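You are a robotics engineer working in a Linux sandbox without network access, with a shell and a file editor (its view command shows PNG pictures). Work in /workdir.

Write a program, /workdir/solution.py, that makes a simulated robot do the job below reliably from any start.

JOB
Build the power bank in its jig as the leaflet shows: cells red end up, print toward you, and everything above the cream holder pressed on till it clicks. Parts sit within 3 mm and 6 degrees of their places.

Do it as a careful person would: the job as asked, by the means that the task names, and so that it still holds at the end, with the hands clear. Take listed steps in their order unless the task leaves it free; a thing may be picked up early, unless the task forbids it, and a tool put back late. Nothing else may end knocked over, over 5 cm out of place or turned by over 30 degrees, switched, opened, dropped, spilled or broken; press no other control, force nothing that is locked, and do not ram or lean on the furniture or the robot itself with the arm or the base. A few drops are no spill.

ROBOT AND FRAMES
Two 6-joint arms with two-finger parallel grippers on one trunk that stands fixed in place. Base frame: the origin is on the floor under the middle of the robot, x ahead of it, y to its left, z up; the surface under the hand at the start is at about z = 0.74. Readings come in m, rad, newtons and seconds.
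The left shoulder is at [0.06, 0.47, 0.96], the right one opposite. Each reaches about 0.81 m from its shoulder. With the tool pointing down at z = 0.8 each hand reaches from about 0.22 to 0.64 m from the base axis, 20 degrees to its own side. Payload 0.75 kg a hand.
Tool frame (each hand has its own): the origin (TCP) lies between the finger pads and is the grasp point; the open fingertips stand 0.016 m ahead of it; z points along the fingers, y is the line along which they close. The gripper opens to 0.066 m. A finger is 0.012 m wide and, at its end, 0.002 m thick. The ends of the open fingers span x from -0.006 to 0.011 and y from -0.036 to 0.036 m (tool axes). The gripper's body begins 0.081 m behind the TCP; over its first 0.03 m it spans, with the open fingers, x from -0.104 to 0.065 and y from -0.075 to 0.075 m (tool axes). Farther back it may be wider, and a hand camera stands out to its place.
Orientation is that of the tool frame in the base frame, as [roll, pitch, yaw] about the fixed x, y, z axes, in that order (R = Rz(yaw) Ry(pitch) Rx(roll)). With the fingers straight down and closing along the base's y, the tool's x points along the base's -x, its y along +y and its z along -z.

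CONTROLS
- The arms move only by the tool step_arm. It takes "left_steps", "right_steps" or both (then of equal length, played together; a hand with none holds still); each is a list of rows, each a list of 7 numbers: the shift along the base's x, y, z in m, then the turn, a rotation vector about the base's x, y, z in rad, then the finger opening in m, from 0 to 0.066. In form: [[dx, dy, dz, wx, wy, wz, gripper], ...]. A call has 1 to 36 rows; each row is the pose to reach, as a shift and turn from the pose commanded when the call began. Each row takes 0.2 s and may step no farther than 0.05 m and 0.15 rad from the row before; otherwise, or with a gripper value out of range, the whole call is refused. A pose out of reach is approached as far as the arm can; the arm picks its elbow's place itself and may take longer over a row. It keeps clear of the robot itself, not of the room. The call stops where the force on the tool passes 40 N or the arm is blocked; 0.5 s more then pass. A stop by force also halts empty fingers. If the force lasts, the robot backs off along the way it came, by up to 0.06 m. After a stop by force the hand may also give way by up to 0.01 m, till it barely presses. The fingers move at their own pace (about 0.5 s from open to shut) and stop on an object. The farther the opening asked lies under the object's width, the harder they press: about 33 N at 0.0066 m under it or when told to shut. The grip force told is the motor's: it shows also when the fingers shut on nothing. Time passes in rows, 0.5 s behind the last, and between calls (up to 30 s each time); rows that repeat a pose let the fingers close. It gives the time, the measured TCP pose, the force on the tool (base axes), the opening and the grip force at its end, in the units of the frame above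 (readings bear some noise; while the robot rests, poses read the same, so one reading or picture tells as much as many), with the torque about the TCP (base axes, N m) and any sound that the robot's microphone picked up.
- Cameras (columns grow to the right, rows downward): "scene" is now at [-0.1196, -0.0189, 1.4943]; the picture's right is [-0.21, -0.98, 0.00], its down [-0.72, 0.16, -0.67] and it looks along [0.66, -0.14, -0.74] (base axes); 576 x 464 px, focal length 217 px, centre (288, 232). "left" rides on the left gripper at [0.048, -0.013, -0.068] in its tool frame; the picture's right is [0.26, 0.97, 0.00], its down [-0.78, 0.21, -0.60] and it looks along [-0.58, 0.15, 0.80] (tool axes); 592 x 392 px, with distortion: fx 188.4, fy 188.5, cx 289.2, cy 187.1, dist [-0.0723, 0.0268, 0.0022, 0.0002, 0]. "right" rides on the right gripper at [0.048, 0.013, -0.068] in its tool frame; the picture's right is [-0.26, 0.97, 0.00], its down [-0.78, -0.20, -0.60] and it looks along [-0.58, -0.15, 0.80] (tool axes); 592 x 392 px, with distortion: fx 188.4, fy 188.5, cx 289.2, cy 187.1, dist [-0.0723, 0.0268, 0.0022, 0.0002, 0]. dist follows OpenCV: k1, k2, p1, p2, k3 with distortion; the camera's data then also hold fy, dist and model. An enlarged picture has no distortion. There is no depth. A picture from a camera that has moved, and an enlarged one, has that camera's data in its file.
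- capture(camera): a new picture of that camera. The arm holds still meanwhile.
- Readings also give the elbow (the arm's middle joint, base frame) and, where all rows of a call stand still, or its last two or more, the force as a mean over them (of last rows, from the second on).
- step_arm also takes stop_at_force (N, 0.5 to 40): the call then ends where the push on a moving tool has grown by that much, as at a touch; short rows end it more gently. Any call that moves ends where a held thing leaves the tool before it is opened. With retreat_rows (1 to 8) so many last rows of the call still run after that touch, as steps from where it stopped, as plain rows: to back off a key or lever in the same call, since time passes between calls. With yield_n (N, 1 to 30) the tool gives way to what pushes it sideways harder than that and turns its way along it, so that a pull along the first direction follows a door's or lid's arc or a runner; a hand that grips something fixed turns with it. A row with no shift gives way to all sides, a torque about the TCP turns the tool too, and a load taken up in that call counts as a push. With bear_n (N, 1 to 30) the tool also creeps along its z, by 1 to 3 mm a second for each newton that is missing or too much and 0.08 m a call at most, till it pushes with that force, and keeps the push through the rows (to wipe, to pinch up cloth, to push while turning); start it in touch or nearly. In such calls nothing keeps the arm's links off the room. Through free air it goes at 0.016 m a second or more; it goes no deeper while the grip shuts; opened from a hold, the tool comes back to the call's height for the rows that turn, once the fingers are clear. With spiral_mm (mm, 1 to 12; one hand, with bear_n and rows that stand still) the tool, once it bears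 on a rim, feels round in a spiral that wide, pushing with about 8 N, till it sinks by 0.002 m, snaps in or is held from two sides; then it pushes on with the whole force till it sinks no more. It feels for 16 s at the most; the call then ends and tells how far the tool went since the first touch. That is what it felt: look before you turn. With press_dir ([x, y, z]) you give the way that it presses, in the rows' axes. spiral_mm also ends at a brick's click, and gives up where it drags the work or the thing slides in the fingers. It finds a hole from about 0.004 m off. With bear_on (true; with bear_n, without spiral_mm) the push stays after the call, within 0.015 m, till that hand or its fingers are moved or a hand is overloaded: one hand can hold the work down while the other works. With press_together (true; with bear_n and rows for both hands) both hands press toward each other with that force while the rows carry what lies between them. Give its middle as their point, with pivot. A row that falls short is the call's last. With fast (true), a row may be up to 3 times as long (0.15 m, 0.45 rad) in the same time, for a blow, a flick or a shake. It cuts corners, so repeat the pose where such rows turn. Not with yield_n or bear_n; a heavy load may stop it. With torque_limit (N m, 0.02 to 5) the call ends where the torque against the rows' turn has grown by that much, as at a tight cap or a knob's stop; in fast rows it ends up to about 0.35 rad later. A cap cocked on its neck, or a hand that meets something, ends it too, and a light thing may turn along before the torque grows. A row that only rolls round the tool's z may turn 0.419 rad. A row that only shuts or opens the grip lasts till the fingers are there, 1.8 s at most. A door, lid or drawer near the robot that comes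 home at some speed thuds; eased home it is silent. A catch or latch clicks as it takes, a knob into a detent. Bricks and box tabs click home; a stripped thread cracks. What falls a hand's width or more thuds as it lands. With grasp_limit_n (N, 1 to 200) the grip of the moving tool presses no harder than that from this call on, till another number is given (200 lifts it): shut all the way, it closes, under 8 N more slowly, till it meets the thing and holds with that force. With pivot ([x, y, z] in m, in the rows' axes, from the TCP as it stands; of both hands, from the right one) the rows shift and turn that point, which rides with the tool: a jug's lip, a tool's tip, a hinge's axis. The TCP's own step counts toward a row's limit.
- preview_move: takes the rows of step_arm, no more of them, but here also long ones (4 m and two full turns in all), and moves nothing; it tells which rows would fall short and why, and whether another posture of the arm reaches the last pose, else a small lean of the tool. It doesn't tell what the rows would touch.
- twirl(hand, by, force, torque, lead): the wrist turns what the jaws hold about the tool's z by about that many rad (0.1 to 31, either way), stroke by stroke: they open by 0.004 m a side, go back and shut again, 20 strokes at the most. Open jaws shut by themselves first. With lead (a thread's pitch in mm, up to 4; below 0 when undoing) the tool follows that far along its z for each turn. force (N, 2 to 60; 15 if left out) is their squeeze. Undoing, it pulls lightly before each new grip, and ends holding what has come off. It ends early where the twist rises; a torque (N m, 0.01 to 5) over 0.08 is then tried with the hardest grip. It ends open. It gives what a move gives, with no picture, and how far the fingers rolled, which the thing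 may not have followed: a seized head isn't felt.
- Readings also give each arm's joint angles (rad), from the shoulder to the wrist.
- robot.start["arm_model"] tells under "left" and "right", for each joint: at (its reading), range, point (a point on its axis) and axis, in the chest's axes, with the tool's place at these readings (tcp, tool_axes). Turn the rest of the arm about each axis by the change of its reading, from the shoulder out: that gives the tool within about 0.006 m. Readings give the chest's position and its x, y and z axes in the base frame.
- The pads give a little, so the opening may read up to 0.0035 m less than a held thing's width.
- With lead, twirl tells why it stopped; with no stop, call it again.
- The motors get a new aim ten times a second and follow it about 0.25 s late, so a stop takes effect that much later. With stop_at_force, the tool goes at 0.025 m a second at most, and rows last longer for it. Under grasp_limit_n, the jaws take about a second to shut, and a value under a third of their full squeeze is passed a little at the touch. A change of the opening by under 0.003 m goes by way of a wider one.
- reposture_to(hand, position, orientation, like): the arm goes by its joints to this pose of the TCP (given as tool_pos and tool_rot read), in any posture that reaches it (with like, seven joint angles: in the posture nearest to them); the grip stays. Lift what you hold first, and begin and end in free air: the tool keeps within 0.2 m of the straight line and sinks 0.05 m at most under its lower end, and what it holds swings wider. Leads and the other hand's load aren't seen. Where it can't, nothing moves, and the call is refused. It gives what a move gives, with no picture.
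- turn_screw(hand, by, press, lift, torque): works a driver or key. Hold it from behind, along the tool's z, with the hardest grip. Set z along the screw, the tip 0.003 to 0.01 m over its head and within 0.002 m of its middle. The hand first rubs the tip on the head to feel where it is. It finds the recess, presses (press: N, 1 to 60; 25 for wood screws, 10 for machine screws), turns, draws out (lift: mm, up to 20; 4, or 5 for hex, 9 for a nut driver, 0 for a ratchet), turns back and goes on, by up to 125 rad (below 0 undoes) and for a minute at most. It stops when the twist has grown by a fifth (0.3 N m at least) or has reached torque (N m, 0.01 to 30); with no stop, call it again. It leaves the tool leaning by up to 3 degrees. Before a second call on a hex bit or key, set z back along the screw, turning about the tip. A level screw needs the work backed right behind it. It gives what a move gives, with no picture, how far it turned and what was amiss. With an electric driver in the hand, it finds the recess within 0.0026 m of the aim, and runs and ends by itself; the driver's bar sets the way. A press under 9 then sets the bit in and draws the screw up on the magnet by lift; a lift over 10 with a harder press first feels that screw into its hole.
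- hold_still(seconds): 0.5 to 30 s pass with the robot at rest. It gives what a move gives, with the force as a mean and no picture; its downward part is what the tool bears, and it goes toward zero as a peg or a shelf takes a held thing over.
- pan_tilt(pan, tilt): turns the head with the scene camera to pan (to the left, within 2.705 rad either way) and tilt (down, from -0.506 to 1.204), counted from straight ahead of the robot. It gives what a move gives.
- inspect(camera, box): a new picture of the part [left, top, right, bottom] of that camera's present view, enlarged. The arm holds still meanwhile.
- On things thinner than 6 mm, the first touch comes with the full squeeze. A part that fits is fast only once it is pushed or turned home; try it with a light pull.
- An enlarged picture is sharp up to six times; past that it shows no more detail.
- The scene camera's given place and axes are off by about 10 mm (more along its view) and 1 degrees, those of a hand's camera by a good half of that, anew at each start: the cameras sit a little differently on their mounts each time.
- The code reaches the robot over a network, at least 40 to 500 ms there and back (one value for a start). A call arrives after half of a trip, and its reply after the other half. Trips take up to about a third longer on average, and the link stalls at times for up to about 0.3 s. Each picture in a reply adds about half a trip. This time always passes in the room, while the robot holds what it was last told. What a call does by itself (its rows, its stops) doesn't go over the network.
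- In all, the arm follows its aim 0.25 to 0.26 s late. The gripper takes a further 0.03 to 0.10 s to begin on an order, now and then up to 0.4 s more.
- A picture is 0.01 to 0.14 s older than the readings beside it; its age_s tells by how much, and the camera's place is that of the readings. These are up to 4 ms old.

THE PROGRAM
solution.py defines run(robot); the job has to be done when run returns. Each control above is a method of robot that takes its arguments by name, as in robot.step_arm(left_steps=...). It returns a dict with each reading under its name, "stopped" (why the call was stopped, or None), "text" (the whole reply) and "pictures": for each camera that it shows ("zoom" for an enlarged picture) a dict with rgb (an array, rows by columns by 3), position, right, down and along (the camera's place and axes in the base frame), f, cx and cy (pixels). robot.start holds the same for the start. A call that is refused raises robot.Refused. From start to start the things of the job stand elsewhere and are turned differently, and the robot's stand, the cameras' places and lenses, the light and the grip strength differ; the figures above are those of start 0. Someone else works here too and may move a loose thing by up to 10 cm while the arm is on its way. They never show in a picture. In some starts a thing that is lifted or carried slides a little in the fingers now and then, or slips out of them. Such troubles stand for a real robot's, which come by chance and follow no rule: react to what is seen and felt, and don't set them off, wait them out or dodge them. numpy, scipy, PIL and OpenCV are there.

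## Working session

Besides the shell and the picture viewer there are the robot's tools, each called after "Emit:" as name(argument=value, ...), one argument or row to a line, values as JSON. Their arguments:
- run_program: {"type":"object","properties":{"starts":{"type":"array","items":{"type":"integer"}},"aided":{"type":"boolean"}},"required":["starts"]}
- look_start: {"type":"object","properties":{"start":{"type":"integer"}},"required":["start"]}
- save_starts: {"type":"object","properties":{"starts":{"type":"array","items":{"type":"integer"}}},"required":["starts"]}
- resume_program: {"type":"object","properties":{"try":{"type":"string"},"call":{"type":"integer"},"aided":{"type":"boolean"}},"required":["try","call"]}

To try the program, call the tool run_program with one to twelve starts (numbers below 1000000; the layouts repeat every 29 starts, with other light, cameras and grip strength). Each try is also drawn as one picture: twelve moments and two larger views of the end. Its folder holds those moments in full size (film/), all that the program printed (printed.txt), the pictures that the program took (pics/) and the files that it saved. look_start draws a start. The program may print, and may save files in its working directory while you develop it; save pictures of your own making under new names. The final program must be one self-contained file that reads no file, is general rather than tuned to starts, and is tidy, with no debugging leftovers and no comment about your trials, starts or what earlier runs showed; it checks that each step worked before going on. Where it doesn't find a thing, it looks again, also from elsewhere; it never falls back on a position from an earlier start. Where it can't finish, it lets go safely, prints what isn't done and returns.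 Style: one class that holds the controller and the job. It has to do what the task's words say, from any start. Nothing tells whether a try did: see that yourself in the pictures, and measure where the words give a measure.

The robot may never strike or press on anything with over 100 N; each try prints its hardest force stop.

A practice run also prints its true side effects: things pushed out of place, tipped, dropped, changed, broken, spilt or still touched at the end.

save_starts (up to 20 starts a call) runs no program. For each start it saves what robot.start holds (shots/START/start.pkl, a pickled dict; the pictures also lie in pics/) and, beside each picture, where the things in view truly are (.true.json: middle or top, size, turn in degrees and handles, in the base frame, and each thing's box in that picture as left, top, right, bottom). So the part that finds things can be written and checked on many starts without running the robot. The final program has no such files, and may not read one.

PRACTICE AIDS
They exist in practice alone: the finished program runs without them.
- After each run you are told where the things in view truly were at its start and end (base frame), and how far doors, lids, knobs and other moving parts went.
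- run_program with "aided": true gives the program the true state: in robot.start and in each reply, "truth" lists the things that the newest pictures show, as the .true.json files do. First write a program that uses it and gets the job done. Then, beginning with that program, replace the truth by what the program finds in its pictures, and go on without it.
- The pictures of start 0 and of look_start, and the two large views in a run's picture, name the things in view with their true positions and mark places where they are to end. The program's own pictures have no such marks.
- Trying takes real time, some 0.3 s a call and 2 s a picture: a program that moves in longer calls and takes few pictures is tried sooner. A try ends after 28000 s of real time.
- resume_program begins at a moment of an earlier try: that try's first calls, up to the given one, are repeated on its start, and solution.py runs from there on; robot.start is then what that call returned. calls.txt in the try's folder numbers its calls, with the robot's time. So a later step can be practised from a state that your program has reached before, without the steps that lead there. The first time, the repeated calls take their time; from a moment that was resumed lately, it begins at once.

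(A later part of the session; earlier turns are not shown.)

```bash
cd /workdir; ls src dev runs; wc -l src/*.py dev/*.py
```

```text
dev:
_sol.py
an.py
an2.py
an3.py
base_ps.pkl
cal.pkl
d1.py
d2.py
d3.py
e1.py
e2.py
e3.py
f1.py
f2.py
fing.pkl
geo.py
hand0.py
kin.py
m1.py
m2.py
m3.py
m4.py
m5.py
m6.py
old
p1.py
p2.py
pm.py
r7.pkl
rec.py
sol.py
station.py
station_P.pkl
t2.py
t3.py
t4.py
t5.py
t6.py
tile.py
util.py
x1.py
x2.py
x3.py
x4.py

runs:
002_start1
003_start0
004_start1
004_start2
004_start3
004_start4
004_start5
004_start6
004_start7
004_start8
004_start9
006_start0
007_start0
008_start0
008_start2
008_start7
009_start0
010_start0
011_start0
012_start0
013_start0
014_start0
015_start0

src:
a_pose.py
b_shapes.py
build.py
c_vision.py
d_arm.py
e_parts.py
f_job.py
g_plan.py
h_handle.py
    78 src/a_pose.py
   147 src/b_shapes.py
     9 src/build.py
   196 src/c_vision.py
   119 src/d_arm.py
   111 src/e_parts.py
   330 src/f_job.py
   117 src/g_plan.py
   265 src/h_handle.py
  1375 dev/_sol.py
    23 dev/an.py
     7 dev/an2.py
    23 dev/an3.py
    17 dev/d1.py
    19 dev/d2.py
    16 dev/d3.py
    18 dev/e1.py
    15 dev/e2.py
    37 dev/e3.py
    31 dev/f1.py
    39 dev/f2.py
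   386 dev/geo.py
     9 dev/hand0.py
    90 dev/kin.py
    15 dev/m1.py
    33 dev/m2.py
    15 dev/m3.py
    33 dev/m4.py
    29 dev/m5.py
    21 dev/m6.py
    26 dev/p1.py
    14 dev/p2.py
    25 dev/pm.py
    50 dev/rec.py
     5 dev/sol.py
    21 dev/station.py
    23 dev/t2.py
    10 dev/t3.py
    10 dev/t4.py
     5 dev/t5.py
    14 dev/t6.py
    14 dev/tile.py
    62 dev/util.py
    29 dev/x1.py
    15 dev/x2.py
    16 dev/x3.py
    12 dev/x4.py
  3974 total
```

```bash
cd /workdir/src; cat a_pose.py b_shapes.py c_vision.py
```

```text
"""Builds the power bank in its jig."""
from types import SimpleNamespace as Record

import cv2
import numpy as np
from scipy.optimize import least_squares
from scipy.spatial import ConvexHull
from scipy.spatial.transform import Rotation

MM = 1e-3
DEG = np.pi / 180
EYE = np.eye(4)
X, Y, Z = np.eye(3)


# ---------------------------------------------------------------- poses
# Poses are 4 x 4 matrices; most helpers also take stacks of them.

def unit(v):
    v = np.asarray(v, float)
    return v / np.maximum(np.linalg.norm(v, axis=-1, keepdims=True), 1e-12)


def turn(rotvec):
    rotvec = np.asarray(rotvec, float)
    return Rotation.from_rotvec(rotvec.reshape(-1, 3)).as_matrix().reshape(rotvec.shape + (3,))


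def pose(rot=np.eye(3), at=(0, 0, 0)):
    rot, at = np.asarray(rot), np.asarray(at, float)
    m = np.zeros(np.broadcast_shapes(rot.shape[:-2], at.shape[:-1]) + (4, 4))
    m[..., :3, :3], m[..., :3, 3], m[..., 3, 3] = rot, at, 1
    return m


def inverse(m):
    back = np.swapaxes(m[..., :3, :3], -1, -2)
    return pose(back, -(back @ m[..., :3, 3:])[..., 0])


def carry(m, points):
    """Points given in the frame of pose m, in the frame that m is given in."""
    at = m[..., None, :3, 3] if np.ndim(points) > 1 else m[..., :3, 3]
    return np.asarray(points) @ np.swapaxes(m[..., :3, :3], -1, -2) + at


def shifted(m, by):
    return pose(m[..., :3, :3], m[..., :3, 3] + by)


def nudged(m, step):
    """Pose m after a shift step[:3] and a turn step[3:] about its own origin."""
    return pose(turn(step[..., 3:]) @ m[..., :3, :3], m[..., :3, 3] + step[..., :3])


def offset(a, b):
    """The step with which nudged() takes pose a to pose b."""
    rot = b[..., :3, :3] @ np.swapaxes(a[..., :3, :3], -1, -2)
    rotvec = Rotation.from_matrix(rot.reshape(-1, 3, 3)).as_rotvec().reshape(rot.shape[:-1])
    return np.concatenate([b[..., :3, 3] - a[..., :3, 3], rotvec], axis=-1)


def spread(shift, angle):
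    """The covariance of a pose from the standard deviations of its place and its turn."""
    return np.diag(np.square(np.r_[np.broadcast_to(shift, 3), np.broadcast_to(angle, 3)]))


def about(cover, m, centre):
    """A covariance of shifts and turns about a centre, as one about the origin of pose m."""
    lever = np.eye(6)
    lever[:3, 3:] = np.cross(np.eye(3), m[:3, 3] - centre).T
    return lever @ cover @ lever.T


def turned(cover, rot):
    """A covariance given in the axes rot, in the axes that rot is given in."""
    both = np.kron(np.eye(2), rot)
    return both @ cover @ both.T
# ---------------------------------------------------------------- shapes
# A shape is put together from pieces, given in millimetres. Its edge samples hold a point, a
# tangent, the normals of the two faces that meet there and the radius by which the edge is rounded.
# Its solids are convex hulls.

FACES = 12


def count(length, step):
    return max(2, int(round(length / step)))


def samples(points, tangent, n1, n2, radius=0.0, side=0.0):
    rows = np.zeros((len(points), 14))
    rows[:, 0:3], rows[:, 3:6], rows[:, 6:9], rows[:, 9:12] = np.asarray(points) * MM, tangent, n1, n2
    rows[:, 12], rows[:, 13] = radius * MM, side
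    return rows


def line(a, b, n1, n2, radius=0.0, side=0.0):
    a, b = np.array(a, float), np.array(b, float)
    length = np.linalg.norm(b - a)
    n = count(length, max(1.5, 0.35 * length ** 0.6))
    along = (np.arange(n)[:, None] + 0.5) / n
    return samples(a + along * (b - a), unit(b - a), n1, n2, radius, side)


def ring(x, y, z, radius, axial, radial, rounding=0.0):
    n = count(2 * np.pi * radius, 1.2 + 0.15 * radius)
    angle = 2 * np.pi * (np.arange(n) + 0.5) / n
    out = np.c_[np.cos(angle), np.sin(angle), np.zeros(n)]
    return samples([x, y, z] + radius * out, np.cross(Z, out), axial * Z, radial * out if radial else axial * Z, rounding)


def solid(corners, colour, rounding=0.0):
    corners = np.array(corners, float) * MM
    planes = np.unique(ConvexHull(corners).equations.round(7), axis=0)
    planes = np.vstack([planes] + [planes[:1]] * (FACES - len(planes)))
    return Record(corners=corners, planes=planes, colour=colour, inset=(0.1 + 0.35 * rounding) * MM)


def box(x, y, z, colour, rounding=0.0):
    """A box from its spans along x, y and z; a single number is a width about 0."""
    spans = np.array([(-s / 2, s / 2) if np.isscalar(s) else s for s in (x, y, z)], float)
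    edges = []
    for axis in range(3):
        i, j = (axis + 1) % 3, (axis + 2) % 3
        for si in (-1, 1):
            for sj in (-1, 1):
                ends = np.zeros((2, 3))
                ends[:, axis] = spans[axis] + [rounding, -rounding]
                ends[:, i] = spans[i, max(si, 0)] - si * rounding
                ends[:, j] = spans[j, max(sj, 0)] - sj * rounding
                edges.append(line(*ends, si * np.eye(3)[i], sj * np.eye(3)[j], rounding))
    corners = [(a, b, c) for a in spans[0] for b in spans[1] for c in spans[2]]
    return edges + [solid(corners, colour, rounding)]


def rod(x, y, z, diameter, colour, rounding=0.0, ends=(-1, 1)):
    """An upright cylinder; ends tells which of its rims make an edge."""
    r = diameter / 2
    low, high = z[0] + rounding, z[1] - rounding
    parts = [line((x, y, low), (x, y, high), 0, 0, r, side) for side in (-1, 1)]
    parts += [ring(x, y, high if end > 0 else low, r - rounding, end, 1, rounding) for end in ends]
    angle = np.arange(10) * np.pi / 5
    return parts + [solid([(x + r * np.cos(a), y + r * np.sin(a), h) for a in angle for h in z], colour, rounding)]


def bore(x, y, z, diameter, facing=1):
    return [ring(x, y, z, diameter / 2, facing, -1)]


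def disc(z, diameter):
    """The rim of a round patch of colour on a top face."""
    return [ring(0, 0, z, diameter / 2, 1, 0)]


def window(x, y, z, width, depth, facing=1):
    """The rim of a square opening or patch in a level face."""
    w, d = width / 2, depth / 2
    return ([line((x - w, y + s * d, z), (x + w, y + s * d, z), facing * Z, -s * Y) for s in (-1, 1)]
            + [line((x + s * w, y - d, z), (x + s * w, y + d, z), facing * Z, -s * X) for s in (-1, 1)])


def shape(*pieces):
    items = [item for piece in pieces for item in piece]
    solids = [item for item in items if isinstance(item, Record)]
    edges = [item for item in items if not isinstance(item, Record)]
    planes = np.array([s.planes for s in solids])
    inner = planes.copy()
    inner[..., 3] += np.array([[s.inset] for s in solids])
    return Record(edges=np.vstack([np.zeros((0, 14))] + edges), solids=solids, planes=planes, inner=inner,
                  corners=np.array([np.resize(s.corners, (2 * FACES, 3)) for s in solids]))


def joined(*bodies):
    """One shape out of some (shape, pose) pairs."""
    edges, solids = [], []
    for body, m in bodies:
        rows = body.edges.copy()
        rows[:, :12] = (rows[:, :12].reshape(-1, 3) @ m[:3, :3].T).reshape(-1, 12)
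        rows[:, :3] += m[:3, 3]
        edges.append(rows)
        solids += [Record(corners=carry(m, s.corners), planes=planes, colour=s.colour, inset=s.inset)
                   for s, planes in zip(body.solids, placed((body, m)).planes)]
    return shape(edges, solids)


def placed(*bodies):
    """The solids of some (shape, pose) pairs, with the boxes that bound them."""
    planes, corners = [np.zeros((0, FACES, 4))], [np.zeros((0, 2 * FACES, 3))]
    for body, m in bodies:
        normals = body.planes[..., :3] @ m[:3, :3].T
        planes.append(np.dstack([normals, body.planes[..., 3] - normals @ m[:3, 3]]))
        corners.append(carry(m, body.corners))
    corners = np.vstack(corners)
    return Record(planes=np.vstack(planes), low=corners.min(1), high=corners.max(1))


def distances(points, solids, cap=25 * MM):
    """How far each point is at least from the solids (negative inside), up to cap."""
    flat = points.reshape(-1, 3).astype(np.float32)
    out = np.full(len(flat), cap, np.float32)
    order = np.flatnonzero(flat[:, 2] < solids.high[:, 2].max(initial=-1) + cap)
    order = order[np.argsort(flat[order, 0])]
    x, y, z = columns = np.ascontiguousarray(flat[order].T)
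    for planes, low, high in zip(solids.planes.astype(np.float32), solids.low - cap, solids.high + cap):
        span = slice(*np.searchsorted(x, np.float32([low[0], high[0]])))
        near = span.start + np.flatnonzero((y[span] > low[1]) & (y[span] < high[1]) & (z[span] > low[2]) & (z[span] < high[2]))
        if len(near):
            depth = (planes[:, :3] @ columns[:, near] + planes[:, 3:]).max(0)
            out[order[near]] = np.minimum(out[order[near]], depth)
    return out.reshape(points.shape[:-1])


def hidden(points, eye, planes):
    """Which points have one of these convex solids between them and the eye."""
    if not len(planes) or not len(points):
        return np.zeros(len(points), bool)
    flat = planes.reshape(-1, 4).astype(np.float32)
    near = (flat[:, :3] @ points.T.astype(np.float32) + flat[:, 3:]).reshape(len(planes), FACES, -1)
    far = (flat[:, :3] @ eye.astype(np.float32) + flat[:, 3]).reshape(len(planes), FACES, 1)
    with np.errstate(divide="ignore", invalid="ignore"):
        cut = near / (near - far)
    enter = np.where(near > 0, np.where(far > 0, 2, cut), 0).max(1)
    leave = np.where((near <= 0) & (far > 0), cut, 1).min(1)
    return (enter < leave).any(0)
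# ---------------------------------------------------------------- pictures

def picture(data):
    """A reply's picture without distortion, with its camera's pose as told and its edge strengths."""
    rgb = np.ascontiguousarray(data["rgb"], np.uint8)
    f, cx, cy = data["f"], data["cx"], data["cy"]
    if "dist" in data:
        lens = np.array([[f, 0, cx], [0, data.get("fy", f), cy], [0, 0, 1]])
        rgb = cv2.undistort(rgb, lens, np.array(data["dist"]), None, np.array([[f, 0, cx], [0, f, cy], [0, 0, 1]]))
    axes = Rotation.from_matrix(np.column_stack([data["right"], data["down"], data["along"]])).as_matrix()
    smooth = cv2.GaussianBlur(rgb.astype(np.float32), (0, 0), 0.8)
    gx, gy = cv2.Scharr(smooth, -1, 1, 0) / 32, cv2.Scharr(smooth, -1, 0, 1) / 32
    level = cv2.GaussianBlur(smooth.mean(2), (0, 0), 5)
    tensor = np.dstack([(gx * gx).mean(2), (gx * gy).mean(2), (gy * gy).mean(2), level])
    grain = float(np.sqrt(np.median(tensor[::3, ::3, 0] + tensor[::3, ::3, 2])))
    return Record(rgb=rgb, smooth=smooth, tensor=tensor, grain=grain, f=f, centre=np.array([cx, cy]),
                  size=np.array(rgb.shape[1::-1]), pose=pose(axes, data["position"]), blockers=np.zeros((0, FACES, 4)), maps={})


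def project(pic, points):
    local = (np.asarray(points) - pic.pose[:3, 3]) @ pic.pose[:3, :3]
    depth = np.maximum(local[..., 2], 1e-3)
    return pic.centre + pic.f * local[..., :2] / depth[..., None], depth


def in_view(pic, pixels, border=2):
    return ((pixels > border) & (pixels < pic.size - 1 - border)).all(-1)


def ray_to_level(pic, pixel, z):
    way = pic.pose[:3, :3] @ np.r_[(np.asarray(pixel) - pic.centre) / pic.f, 1]
    return pic.pose[:3, 3] + way * (z - pic.pose[2, 3]) / min(way[2], -1e-3)


def lookup(image, pixels):
    pixels = pixels.astype(np.float32)
    grid = pixels.reshape(len(pixels), -1, 2)
    values = cv2.remap(image, grid[..., 0], grid[..., 1], cv2.INTER_LINEAR, borderMode=cv2.BORDER_REPLICATE)
    return values.reshape(pixels.shape[:-1] + image.shape[2:])


def edge_points(body, eye):
    """Where a shape's edge samples appear from an eye in its own frame, and which of them face it."""
    e = body.edges
    core, tangent, n1, n2, radius, side = e[:, :3], e[:, 3:6], e[:, 6:9], e[:, 9:12], e[:, 12:13], e[:, 13]
    sight = unit(eye - core)
    a, b = (n1 * sight).sum(1), (n2 * sight).sum(1)
    across = np.cross(tangent, sight)
    sine = np.linalg.norm(across, axis=1)
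    across = unit(across)
    across *= np.where(side != 0, side, np.sign((across * (n1 + n2)).sum(1)))[:, None]
    rim = (side != 0) | (a * b < 0)
    out = np.where(rim[:, None], across, unit(n1 + n2))
    shown = ((side != 0) | (np.maximum(a, b) > 0.08)) & (sine > 0.2)
    return core + radius * out, out, shown, rim


def outline(body, m, pic):
    """The edge samples of a shape at pose m that the picture shows."""
    eye = carry(inverse(m), pic.pose[:3, 3])
    local, out, shown, rim = edge_points(body, eye)
    points = carry(m, local)
    pixels, depth = project(pic, points)
    index = np.flatnonzero(shown & in_view(pic, pixels) & (depth > 0.015))
    index = index[~hidden(local[index] + 0.1 * MM * out[index], eye, body.inner)]
    index = index[~hidden(points[index], pic.pose[:3, 3], pic.blockers)]
    along = unit(project(pic, carry(m, local[index] + MM * body.edges[index, 3:6]))[0] - pixels[index])
    return Record(index=index, local=local[index], points=points[index], pixels=pixels[index], depth=depth[index],
                  normals=np.c_[-along[:, 1], along[:, 0]], rim=rim[index])


def edge_strength(pic, tensor, nx, ny):
    """The gradient along a direction, and how surely (0 to 1) that is an edge."""
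    xx, xy, yy, level = np.moveaxis(tensor, -1, 0)
    along = np.maximum(nx * nx * xx + 2 * nx * ny * xy + ny * ny * yy, 0)
    clean = np.sqrt(np.maximum(along - 2.5 * np.maximum(xx + yy - along, 0), 0))
    excess = np.maximum(clean - 1.2 * pic.grain, 0)
    return np.sqrt(along), excess / (excess + 0.8 + 0.02 * level)


def edge_candidates(pic, seen, reach):
    """For each sample, the offsets along its normal at which the picture has an edge, and their weights."""
    steps = np.arange(-reach - 1, reach + 2)
    normal = seen.normals[:, None]
    spots = seen.pixels[:, None] + steps[:, None] * normal
    aside = 1.3 * normal[..., ::-1] * [1, -1]
    tensor = sum(lookup(pic.tensor, spots + s * aside) for s in (-1, 0, 1)) / 3
    slope, sure = edge_strength(pic, tensor, normal[..., 0], normal[..., 1])
    before, middle, after = slope[:, :-2], slope[:, 1:-1], slope[:, 2:]
    peak = (middle >= before) & (middle > after) & in_view(pic, spots[:, 1:-1])
    fine = np.clip(0.5 * (after - before) / np.maximum(2 * middle - before - after, 1e-6), -0.5, 0.5)
    return steps[1:-1] + fine, np.where(peak, sure[:, 1:-1], 0)


def nearest_edges(offsets, weights, expected, width):
    score = weights ** 2 / (1 + ((offsets - expected[:, None]) / width) ** 2)
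    rows, best = np.arange(len(score)), score.argmax(1)
    return offsets[rows, best], weights[rows, best]


def fit(body, start, pictures, cover, slack=3 * MM, anchor=None):
    """Refines a shape's pose until its edges lie on those of the pictures.

    cover is the covariance of the anchor pose (the start, if none is given); slack is how far off
    the start may be."""
    prior = np.linalg.inv(cover)
    anchor = start if anchor is None else anchor
    m, information = start, prior
    for reach in (slack, slack / 2, min(slack / 4, 0.6 * MM)):
        views = []
        for pic in pictures:
            seen = outline(body, m, pic)
            if len(seen.index) >= 6:
                pixels = max(reach * pic.f / np.median(seen.depth), 1.6)
                views.append((pic, seen, pixels, edge_candidates(pic, seen, int(min(1.5 * pixels + 2, 45)))))
        if not views:
            return Record(pose=anchor, match=0.0, cover=cover, seen=0)
        for narrow in (1.0, 0.7, 0.5, 0.4):
            information, gradient = prior.copy(), prior @ offset(m, anchor)
            agree = []
            for pic, seen, pixels, candidates in views:
                points = carry(m, seen.local)
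                now, depth = project(pic, points)
                moved = ((now - seen.pixels) * seen.normals).sum(1)
                width = max(narrow * pixels, 0.8)
                found, sure = nearest_edges(*candidates, moved, width)
                miss = found - moved
                slant = ((now - pic.centre) / pic.f * seen.normals).sum(1)
                pull = np.c_[seen.normals, -slant] @ pic.pose[:3, :3].T * (pic.f / depth)[:, None]
                rows = np.c_[pull, np.cross(points - m[:3, 3], pull)]
                noise = 0.5 ** 2 + (0.12 * MM * pic.f / depth) ** 2
                weight = sure * np.where(seen.rim, 1, 0.5) / (1 + (miss / width) ** 2) ** 2
                weight /= noise * max(1, len(miss) / 60)
                information += rows.T @ (rows * weight[:, None])
                gradient += rows.T @ (weight * miss)
                agree.append(np.minimum(2 * sure, 1) * np.exp(-0.125 * miss ** 2 / noise))
            m = nudged(m, np.linalg.solve(information, gradient))
    agree = np.concatenate(agree)
    return Record(pose=m, match=float(agree.mean()), cover=np.linalg.inv(information), seen=len(agree))


def edge_maps(pic, shrink):
    """Edge sureness in eight directions, at 1 / shrink of the picture's size."""
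    if not pic.maps:
        angles = np.arange(8, dtype=np.float32) * np.float32(np.pi / 8)
        pic.maps[1] = [edge_strength(pic, pic.tensor, np.cos(a), np.sin(a))[1] for a in angles]
    if shrink not in pic.maps:
        kernel = np.ones((shrink | 1, shrink | 1), np.uint8)
        maps = np.array([cv2.blur(cv2.dilate(m, kernel), kernel.shape)[::shrink, ::shrink] for m in pic.maps[1]])
        pic.maps[shrink] = np.pad(maps, ((0, 0), (1, 1), (1, 1)), constant_values=0.2)
    return pic.maps[shrink]


def search(body, start, pic, cover, tries=1500):
    """Poses, best first, whose edges match the picture; cover is the covariance of the start's error."""
    seen = outline(body, start, pic)
    if len(seen.index) < 6:
        return [start]
    every = slice(None, None, max(1, len(seen.index) // 110))
    points, normals = seen.points[every], seen.normals[every]
    way = np.round(np.arctan2(normals[:, 1], normals[:, 0]) * 8 / np.pi).astype(int) % 8
    values, vectors = np.linalg.eigh(cover)
    root = vectors * np.sqrt(np.maximum(values, 0))
    random = np.random.default_rng(0)
    arms = ((points - start[:3, 3]) @ pic.pose[:3, :3]).astype(np.float32)
    origin = (start[:3, 3] - pic.pose[:3, 3]) @ pic.pose[:3, :3]

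    def pixels_after(draws):
        steps = (draws @ root.T).reshape(-1, 2, 3) @ pic.pose[:3, :3]
        local = turn(steps[:, 1]).astype(np.float32) @ arms.T + (origin + steps[:, 0]).astype(np.float32)[..., None]
        return local[:, :2] / np.maximum(local[:, 2:], 1e-3) * np.float32(pic.f) + pic.centre.astype(np.float32)[:, None]

    blur = np.sqrt(np.median(np.square(pixels_after(np.eye(6)) - seen.pixels[every].T).sum((0, 1))))
    best, scale = np.zeros((1, 6)), 1.2
    for _ in range(4):
        shrink = int(min((2, 3, 5, 8), key=lambda s: abs(s - blur * scale / 4)))
        draws = np.vstack([best, best[random.integers(len(best), size=tries)] + scale * random.normal(size=(tries, 6))])
        maps = edge_maps(pic, shrink)
        col, row = np.moveaxis((pixels_after(draws) / shrink + 1.5).astype(np.int32), 1, 0)
        score = maps[way, np.clip(row, 0, maps.shape[1] - 1), np.clip(col, 0, maps.shape[2] - 1)].mean(1)
        best = draws[np.argsort(0.003 * np.square(draws).sum(1) - score)[:25]]
        if blur * scale < 4:
            break
        scale, tries = 0.4 * scale, max(tries // 2, 400)
    spots, kept = pixels_after(best), []
    for i in range(len(best)):
        if all(np.abs(spots[i] - spots[k]).mean() > 2.5 for k in kept):
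            kept.append(i)
    return [nudged(start, root @ best[i]) for i in kept[:3]]


def locate(body, start, pic, cover, tries=1500):
    """Searches about the start for the shape in the picture and fits it there."""
    distance = np.linalg.norm(carry(start, body.corners.mean((0, 1))) - pic.pose[:3, 3])
    fits = [fit(body, m, [pic], cover, 5 * min(distance, 0.3) / pic.f, start) for m in search(body, start, pic, cover, tries)]
    return max(fits, key=lambda f: f.match)
```

```bash
cd /workdir/src; cat d_arm.py e_parts.py
```

```text
# ---------------------------------------------------------------- arms and hands
# Joint angles are kept as the right arm counts them; the left arm's readings are mirrored.

AXES = (Z, Y, Y, Z, Y, Z)
LINKS = np.array([(0, 0, 0), (0.05955, 0, 0.3), (0, 0, 0.3), (0, 0, 0), (0, 0, 0), (0, 0, 0.1997)])
LOWEST = np.array([-3.054, -1.815, 0.197, -3.054, -1.833, -3.054])
HIGHEST = np.array([3.054, 1.222, 3.107, 3.054, 2.199, 3.054])
READ = [0, 1, 3, 4, 5, 6]
STIFFNESS = np.array([43, 265, 227, 10, 37, 10.4])
# How far a joint's aim must lead it, in rad: for the weight that it bears (per N m), and for friction.
SAG = np.array([0, 3.15, 2.3, 17, 12, 30]) * 1e-3
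DRAG = np.array([3.5, 4, 8, 3.5, 2, 4]) * 1e-3
LOADED_DRAG = np.array([0, 1.1, 0, 0, 0, 0]) * 1e-3
WIDEST = 0.066
PAD = np.array([2.2, 0, 16]) * MM
TIP_EDGES = np.array([(-2.8, 0, 16), (7.1, 0, 16), (2.2, -2, 16), (2.2, 2, 16)]) * MM
# Sections of a finger (y counts outward from the gap) and of the hand behind it: z, x and y spans.
FINGER = (((16, (-2.8, 7.1), (0, 2)), (-40, (-22.6, 17.8), (5.7, 26.6))),
          ((-40, (-24, 24), (5.7, 29)), (-81, (-32, 33), (5.7, 40))))
PALM = (((-81, (-22, 33), (-75, 75)), (-110, (-22, 33), (-75, 75))),
        ((-85, (-104, -22), (-25, 25)), (-135, (-104, -22), (-25, 25))),
        ((-62, (40, 65), (-26, 26)), (-90, (33, 65), (-26, 26))),
        ((-110, (-38, 38), (-40, 40)), (-230, (-35, 35), (-35, 35))))


def chain(joints):
    """The tool's pose, and each joint's axis and a point on it, in the shoulder's frame."""
    rot, at = np.broadcast_to(np.eye(3), joints.shape[:-1] + (3, 3)), np.zeros(joints.shape[:-1] + (3,))
    axes, points = [], []
    for angle, axis, link in zip(np.moveaxis(joints, -1, 0), AXES, LINKS):
        axes.append(rot @ axis)
        points.append(at)
        rot = rot @ turn(np.multiply.outer(angle, axis))
        at = at + rot @ link
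    return pose(rot, at), np.stack(axes, -2), np.stack(points, -2)


def jacobian(joints, point=(0, 0, 0)):
    """How a point of the tool shifts and turns with each joint."""
    tool, axes, points = chain(joints)
    return np.vstack([np.cross(axes, carry(tool, point) - points).T, axes.T])


def weight_torques(joints):
    tool, axes, points = chain(joints)
    loads = ((2, 0.8, 0.7 * points[2]), (3, 0.75, 0.45 * points[2] + 0.55 * points[3]), (6, 0.7, carry(tool, [-0.012, 0, -0.11])))
    return sum(9.81 * mass * (np.cross(centre - points, -Z) * axes).sum(1) * (np.arange(6) < bearers) for bearers, mass, centre in loads)


def joint_solutions(tool):
    """Both wrist postures that give a tool pose in the shoulder's frame; NaN where it is too far."""
    wrist = tool[..., :3, 3] - LINKS[5, 2] * tool[..., :3, 2]
    upper, fore, kink = np.linalg.norm(LINKS[1]), LINKS[2, 2], np.arctan2(LINKS[1, 0], LINKS[1, 2])
    cosine = (np.square(wrist).sum(-1) - upper ** 2 - fore ** 2) / (2 * upper * fore)
    bend = np.arccos(np.clip(cosine, -1, 1))
    swing = np.arctan2(wrist[..., 1], wrist[..., 0])
    lean = np.arctan2(np.hypot(wrist[..., 0], wrist[..., 1]), wrist[..., 2]) - np.arctan2(fore * np.sin(bend), upper + fore * np.cos(bend))
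    rest = turn(np.multiply.outer(-lean - bend, Y)) @ turn(np.multiply.outer(-swing, Z)) @ tool[..., :3, :3]
    both = [np.stack([swing, lean - kink, bend + kink, np.arctan2(s * rest[..., 1, 2], s * rest[..., 0, 2]),
                      s * np.arccos(np.clip(rest[..., 2, 2], -1, 1)), np.arctan2(s * rest[..., 2, 1], -s * rest[..., 2, 0])], -1) for s in (1, -1)]
    return np.where((cosine < 1)[..., None, None], np.stack(both, -2), np.nan)


def leeway(joints):
    """How far a posture is from the joints' limits and from a straight elbow or wrist; 0.3 is well enough."""
    limits = np.minimum(joints - LOWEST, HIGHEST - joints).min(-1)
    return np.nan_to_num(np.minimum(np.minimum(4 * limits, joints[..., 2] - LOWEST[2]), 2 * np.abs(joints[..., 4]) - 0.1), nan=-1)


def joints_for(tool, counted, shift, angle):
    """The joint angles that agree best with a read tool pose and with the coarser joint readings."""
    weight = np.linalg.inv(spread(shift, angle))
    rows = jacobian(counted)
    return counted + np.linalg.solve(rows.T @ weight @ rows + np.eye(6) / 0.0007 ** 2, rows.T @ weight @ offset(chain(counted)[0], tool))


def section_solid(sections, side=1, gap=0.0):
    return solid([(x, side * (y + gap), z) for z, xs, ys in sections for x in xs for y in ys], None, 0.5)


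def fingers_shape(width):
    """The fingers at an opening, with the edges that the hand's own camera sees."""
    gap, pieces = width / MM / 2, []
    for side in (-1, 1):
        pieces += [section_solid(sections, side, gap) for sections in FINGER]
        back, front, outer = (np.array(ends) * [1, side, 1] + side * gap * Y for ends in (
            [(-2.8, -0.1, 16), (-19.1, 4.45, -30)], [(7.15, 0, 16), (15.75, 4.95, -30)], [(7, 1.95, 16), (16.15, 22.2, -30)]))
        inside, top = unit([0, -side, -0.1]), unit([1, 0, 0.3])
        pieces += [line(*back, inside, unit([-1, 0, 0.25])), line(*front, inside, top),
                   line(*outer, top, unit([0, side, 0.35])), line(back[0], front[0], inside, Z)]
    return shape(pieces)


def skin(sections, first, last):
    """Points on a solid's front and sides, from first to last mm apart, each with the margin it needs."""
    near, far = (np.array([z, *xs, *ys], float) for z, xs, ys in sections)
    rows, along = [], 0.0
    while along < 1.001:
        z, x0, x1, y0, y1 = near + along * (far - near)
        step = first + along * (last - first)
        xs, ys = np.linspace(x0, x1, count(x1 - x0 + step, step)), np.linspace(y0, y1, count(y1 - y0 + step, step))
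        rows += [(x, y, z, 0.3 * (step - 2.5)) for x in xs for y in ys if along == 0 or x in (x0, x1) or y in (y0, y1)]
        along += step / (near[0] - far[0])
    return np.array(rows) * MM


PALM_SHAPE = shape([section_solid(sections) for sections in PALM])
WRIST_SHAPE = shape(box(130, 130, (-280, -140), None)[-1:])
FOREARM_SHAPE = shape(box(80, 80, (-40, 330), None)[-1:])
FINGER_SKIN = np.vstack([skin(FINGER[0], 2.5, 10), skin(FINGER[1], 16, 20)])
PALM_SKIN = np.vstack([skin(sections, step, step) for sections, step in zip(PALM, (20, 20, 14, 30))])
SKIN = np.vstack([FINGER_SKIN, FINGER_SKIN * [1, -1, 1, 1], PALM_SKIN])
SWAY = np.repeat([0.5, -0.5, 0], [len(FINGER_SKIN), len(FINGER_SKIN), len(PALM_SKIN)])


def hand_gaps(tools, widths, solids):
    """How far hands at these poses and openings stay from the solids."""
    local = SKIN[:, :3] + np.multiply.outer(np.multiply.outer(widths, SWAY), Y)
    return (distances(carry(tools, local), solids) - SKIN[:, 3]).min(-1)
# ---------------------------------------------------------------- the station and the parts
# The station's frame has its origin on the mat under the middle of the jig, x to the robot's right,
# y away from it and z up. A part's frame lies the same way when it is seated, with z = 0 at its foot.

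def around(middle, width):
    return middle - width / 2, middle + width / 2


def both_sides(near, far):
    return (near, far), (-far, -near)


TABLE = -8 * MM
CELL_SPOTS = [(x, y) for y in (22, -22) for x in (-39, -13, 13, 39)]
PORTS = (-37, -17, 3)

BASE = shape(
    box(116, 68, (3.6, 22), "black", 0.1), *[bore(x, y, 22, 19.05) for x, y in CELL_SPOTS],
    *[rod(x, 0, (22, 56), 7.6, "black", 0, (1,)) + rod(x, 0, (56, 68), 4.5, "black", 0, ()) for x in (-52.5, 52.5)])
STATION = shape(
    box(800, (-215, 105), (-8, -0.1), "blue", 1),
    *[box(x, 84, (0, 3.3), "silver", 0.1) for x in both_sides(63.6, 72)],
    *[box(x, y, (0, 3.3), "silver", 0.1) for x in both_sides(30, 63.6) for y in both_sides(38.9, 46)],
    *[box(around(-282, 196), around(y, 32), (0, 16), "grey", 0.3) for y in (-110, -175)],
    *[box(around(-190, 84), around(y, 20), (0, 14), "grey", 0.3) + bore(-216, y, 14, 5.7) + bore(-164, y, 14, 5.7) for y in (20, -40)],
    box(around(-70, 80), around(-160, 26), (0, 10), "grey", 0.3), window(-70, -160, 10, 25.2, 5.7),
    box(around(45, 32), around(-160, 26), (0, 10), "grey", 0.3), window(45, -160, 10, 14, 5.2),
    *[box(around(x, 26), around(-170, 20), (0, 12), "grey", 0.3) + window(x, -170, 12, 13.3, 5.6) for x in (115, 160, 205)],
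    *[box(around(x, 7), around(-15, 70), (0, 7), "black", 0.3) for x in (-361, -309)],
    box(116, 68, (3.6, 22), "black", 0.1), *[bore(x, y, 22, 19.05) for x, y in CELL_SPOTS])
ROOM = shape(box(1800, (-700, 400), (-200, -8), None)[-1:], box(440, (120, 220), (-8, 330), None)[-1:])

SHAPES = dict(
    cell=shape(rod(0, 0, (0, 65), 18, "teal", 1.8), disc(65, 13.8), disc(65, 6.3)),
    holder=shape(box(114, 66, (0, 7), "cream"), box(39.8, 13.9, (7, 16.8), "cream"), window(0, 0, 16.8, 25, 5.2),
                 *[bore(x, y, 7, 19.9) for x, y in CELL_SPOTS], *[bore(x, 0, 7, 5.7) for x in (-52.5, 52.5)],
                 *[bore(x, y, 7, 4.5) for x in (-26, 26) for y in (-22, 22)]),
    rail=shape(box(100, 12, (12.5, 21), "red", 0.8), *[rod(x, 0, (0.4, 12.5), 3.8, "silver", 1, (-1,)) for x in (-26, 26)],
               *[window(x, 0, 12.2, 9, 9, -1) + bore(x, 0, 21, 4) for x in (-39, -13, 13, 39)]),
    board=shape(box(96, 27, (7.1, 8.6), "green"), box(24, 4.5, (0, 7.1), "black"),
                *[box(around(x, 14.4), 7, (8.6, 23), "silver") + window(x, 0, 23, 12.7, 4.9) for x in PORTS],
                box(around(24, 18), 7.7, (8.6, 15.7), "black"), box(around(41.8, 6.5), 6.5, (8.6, 13.1), "silver"),
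                rod(41.8, 0, (13.1, 24.7), 3.2, "black", 1, (1,))),
    display=shape(box(20, 18, (6, 15.5), "white", 0.6), box(13, 4, (0, 6), "green"), window(0, 0, 15.5, 17, 15)),
    shell=shape(*[box(124, y, (0, 88), "slate") for y in both_sides(35.4, 38)], *[box(x, 76, (0, 88), "slate") for x in both_sides(59.4, 62)]),
    lid=shape(box(124, 76, (5, 8), "black", 0.2), box(118.5, 70, (0, 5), "black"), box(55, around(19.2, 11), (5, 21.5), "black", 3),
              *[window(x, 0, 8, 15.7, 8.5) for x in PORTS], window(23.9, 0, 8, 18.8, 16.5), bore(41.6, 0, 8, 11.8)),
    button=shape(rod(0, 0, (0, 14), 10, "orange", 0.9)),
    plug=shape(box(16, 9, (11, 20), "white", 0.6), box(12.4, 4.7, (0.3, 11), "white", 0.2)))


ROUND = pose(turn(np.outer(np.arange(0, 360, 15) * DEG, Z)))
UPRIGHT, ON_FRONT, ON_BACK, ON_TOP = pose(turn(np.outer(np.array([0, 90, -90, 180]) * DEG, X)))
ON_LEFT, ON_RIGHT = pose(turn(np.outer(np.array([-90, 90]) * DEG, Y)))
SPARES = np.array([2.2, 4, 7]) * MM
LEANS = pose(turn(np.outer(np.array([0, 4, 8, 12]) * DEG, X)))
RUN_IN, LIFT, HOVER = 40 * MM, 40 * MM, 12 * MM


def gap_cost(gaps):
    return np.where(gaps > -1.2 * MM, 10 * np.exp(-np.maximum(gaps / (1.2 * MM), -1)), np.inf)


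def pinch(at, axis, width, bite=2, cost=0.0, skews=(0,), angles=range(0, 360, 15)):
    """Grasps, from all sides, that close along an axis on a point; the tips pass it by bite."""
    rows = []
    for angle in angles:
        z = turn(axis * angle * DEG) @ (X if axis is Z else -Z)
        for y in (axis, -axis):
            for skew in skews:
                rot = np.column_stack([np.cross(y, z), y, z]) @ turn(X * skew * DEG)
                rows.append((pose(rot, np.array(at) * MM + rot @ (bite * MM * Z - PAD)), width * MM, cost + 0.1 * abs(skew)))
    return rows


def part(name, seats, entry, release, turns, rests, *pinches):
    """What there is to know of a kind of part; its mating begins entry mm over the seat, and from release mm it may be let go."""
    body = SHAPES[name]
    grasps, widths, costs = map(np.array, zip(*[row for rows in pinches for row in rows]))
    own = placed((body, EYE))
    free = hand_gaps(grasps, widths, own) > -1.2 * MM
    grasps, widths, costs = grasps[free], widths[free], costs[free]
    room = [np.min([hand_gaps(grasps @ pose(at=-back * Z), np.minimum(widths + 2 * spare, WIDEST), own) for back in (0, 0.008, 0.02)], 0) for spare in SPARES]
    return Record(name=name, shape=body, seats=pose(at=np.array(seats) * MM), entry=entry * MM, release=release * MM, turns=turns, rests=rests,
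                  grasps=grasps, widths=widths, costs=costs, passes={}, room=np.array(room), points=np.vstack([s.corners for s in body.solids] + [body.edges[::4, :3]]),
                  middle=(own.low.min(0) + own.high.max(0)) / 2, size=own.high.max(0) - own.low.min(0))


HALF = range(0, 181, 15)
CELL = part("cell", [(x, y, 4) for x, y in CELL_SPOTS], 18, 8, ROUND, [UPRIGHT],
            pinch((0, 0, 57), X, 18, 3, angles=HALF), pinch((0, 0, 36), X, 18, 4, angles=HALF), pinch((0, 0, 14), X, 18, 4, angles=HALF))
HOLDER = part("holder", [(0, 0, 56)], 13, 5, ROUND[::12], [UPRIGHT],
              pinch((0, 0, 13.5), X, 39.8, 1), *[pinch((x, 0, 13.5), Y, 13.9, 1, cost=0.02 * x) for x in (0, 13)])
RAIL = part("rail", [(0, y, 56.8) for y in (22, -22)], 5.8, 3, ROUND[::12], [ON_FRONT, ON_TOP],
            pinch((44, 0, 18), Y, 12, cost=1, skews=(0, -5, 5)), *[pinch((x, 0, 17.5), Y, 12, cost=0.015 * x) for x in (0, 26)],
            *[pinch((x, 0, 16.7), Z, 8.8, cost=0.015 * x) for x in (0, 13, 41)])
BOARD = part("board", [(0, 0, 65.7)], 7, 3, ROUND[:1], [],
             pinch((-17, 0, 19), X, 54.4, 1), *[pinch((x, 0, 17.5), Y, 7, cost=0.015 * abs(x)) for x in PORTS],
             *[pinch((x, 0, 7.85), Y, 27, 4, cost=1) for x in (-30, 30)], *[pinch((x, y, 7.85), Z, 1.5, 1, cost=1.5) for x in (-30, 30) for y in (-9, 9)])
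DISPLAY = part("display", [(24, 0, 75.4)], 6, 3, ROUND[:1], [ON_FRONT, ON_BACK, ON_TOP, ON_LEFT, ON_RIGHT],
               pinch((0, 0, 12), X, 20, 0), pinch((0, 0, 12), Y, 18, 0), pinch((0, 0, 2.5), Y, 4, cost=1), *[pinch((0, y, 10.7), Z, 9.5, 0, cost=1) for y in (-6, 6)])
SHELL = part("shell", [(0, 0, 3.6)], 60, 8, ROUND[:1], [UPRIGHT],
             *[pinch((x, y, 79), X, 2.6, cost=0.03 * abs(y)) for x in (-60.7, 60.7) for y in (-18, 0, 18)],
             *[pinch((x, y, 79), Y, 2.6, cost=0.03 * abs(x)) for x in (-30, 0, 30) for y in (-36.7, 36.7)])
LID = part("lid", [(0, 0, 86.6)], 5, 3, ROUND[:1], [UPRIGHT],
           pinch((0, 19.2, 16), X, 55, 1), *[pinch((x, 19.2, 16), Y, 11, cost=0.02 * abs(x)) for x in (-18, 0, 18)])
BUTTON = part("button", [(41.8, 0, 82.4)], 12, 8, ROUND, [UPRIGHT, ON_TOP],
              pinch((0, 0, 10), X, 10, angles=HALF), pinch((0, 0, 5), X, 10, angles=HALF), pinch((0, 0, 7), Z, 14, 1, cost=1, angles=(0,)))
PLUG = part("plug", [(x, 0, 83.6) for x in PORTS], 5, 3, ROUND[::12], [ON_FRONT, ON_TOP],
            pinch((0, 0, 16.5), X, 16, 1), pinch((0, 0, 16), Y, 9, 1), pinch((0, 0, 4), Y, 4.7, 1, cost=1), pinch((0, 0, 10), Z, 19.7, 1, cost=1))
PARTS = (CELL, HOLDER, RAIL, BOARD, DISPLAY, SHELL, LID, BUTTON, PLUG)
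```

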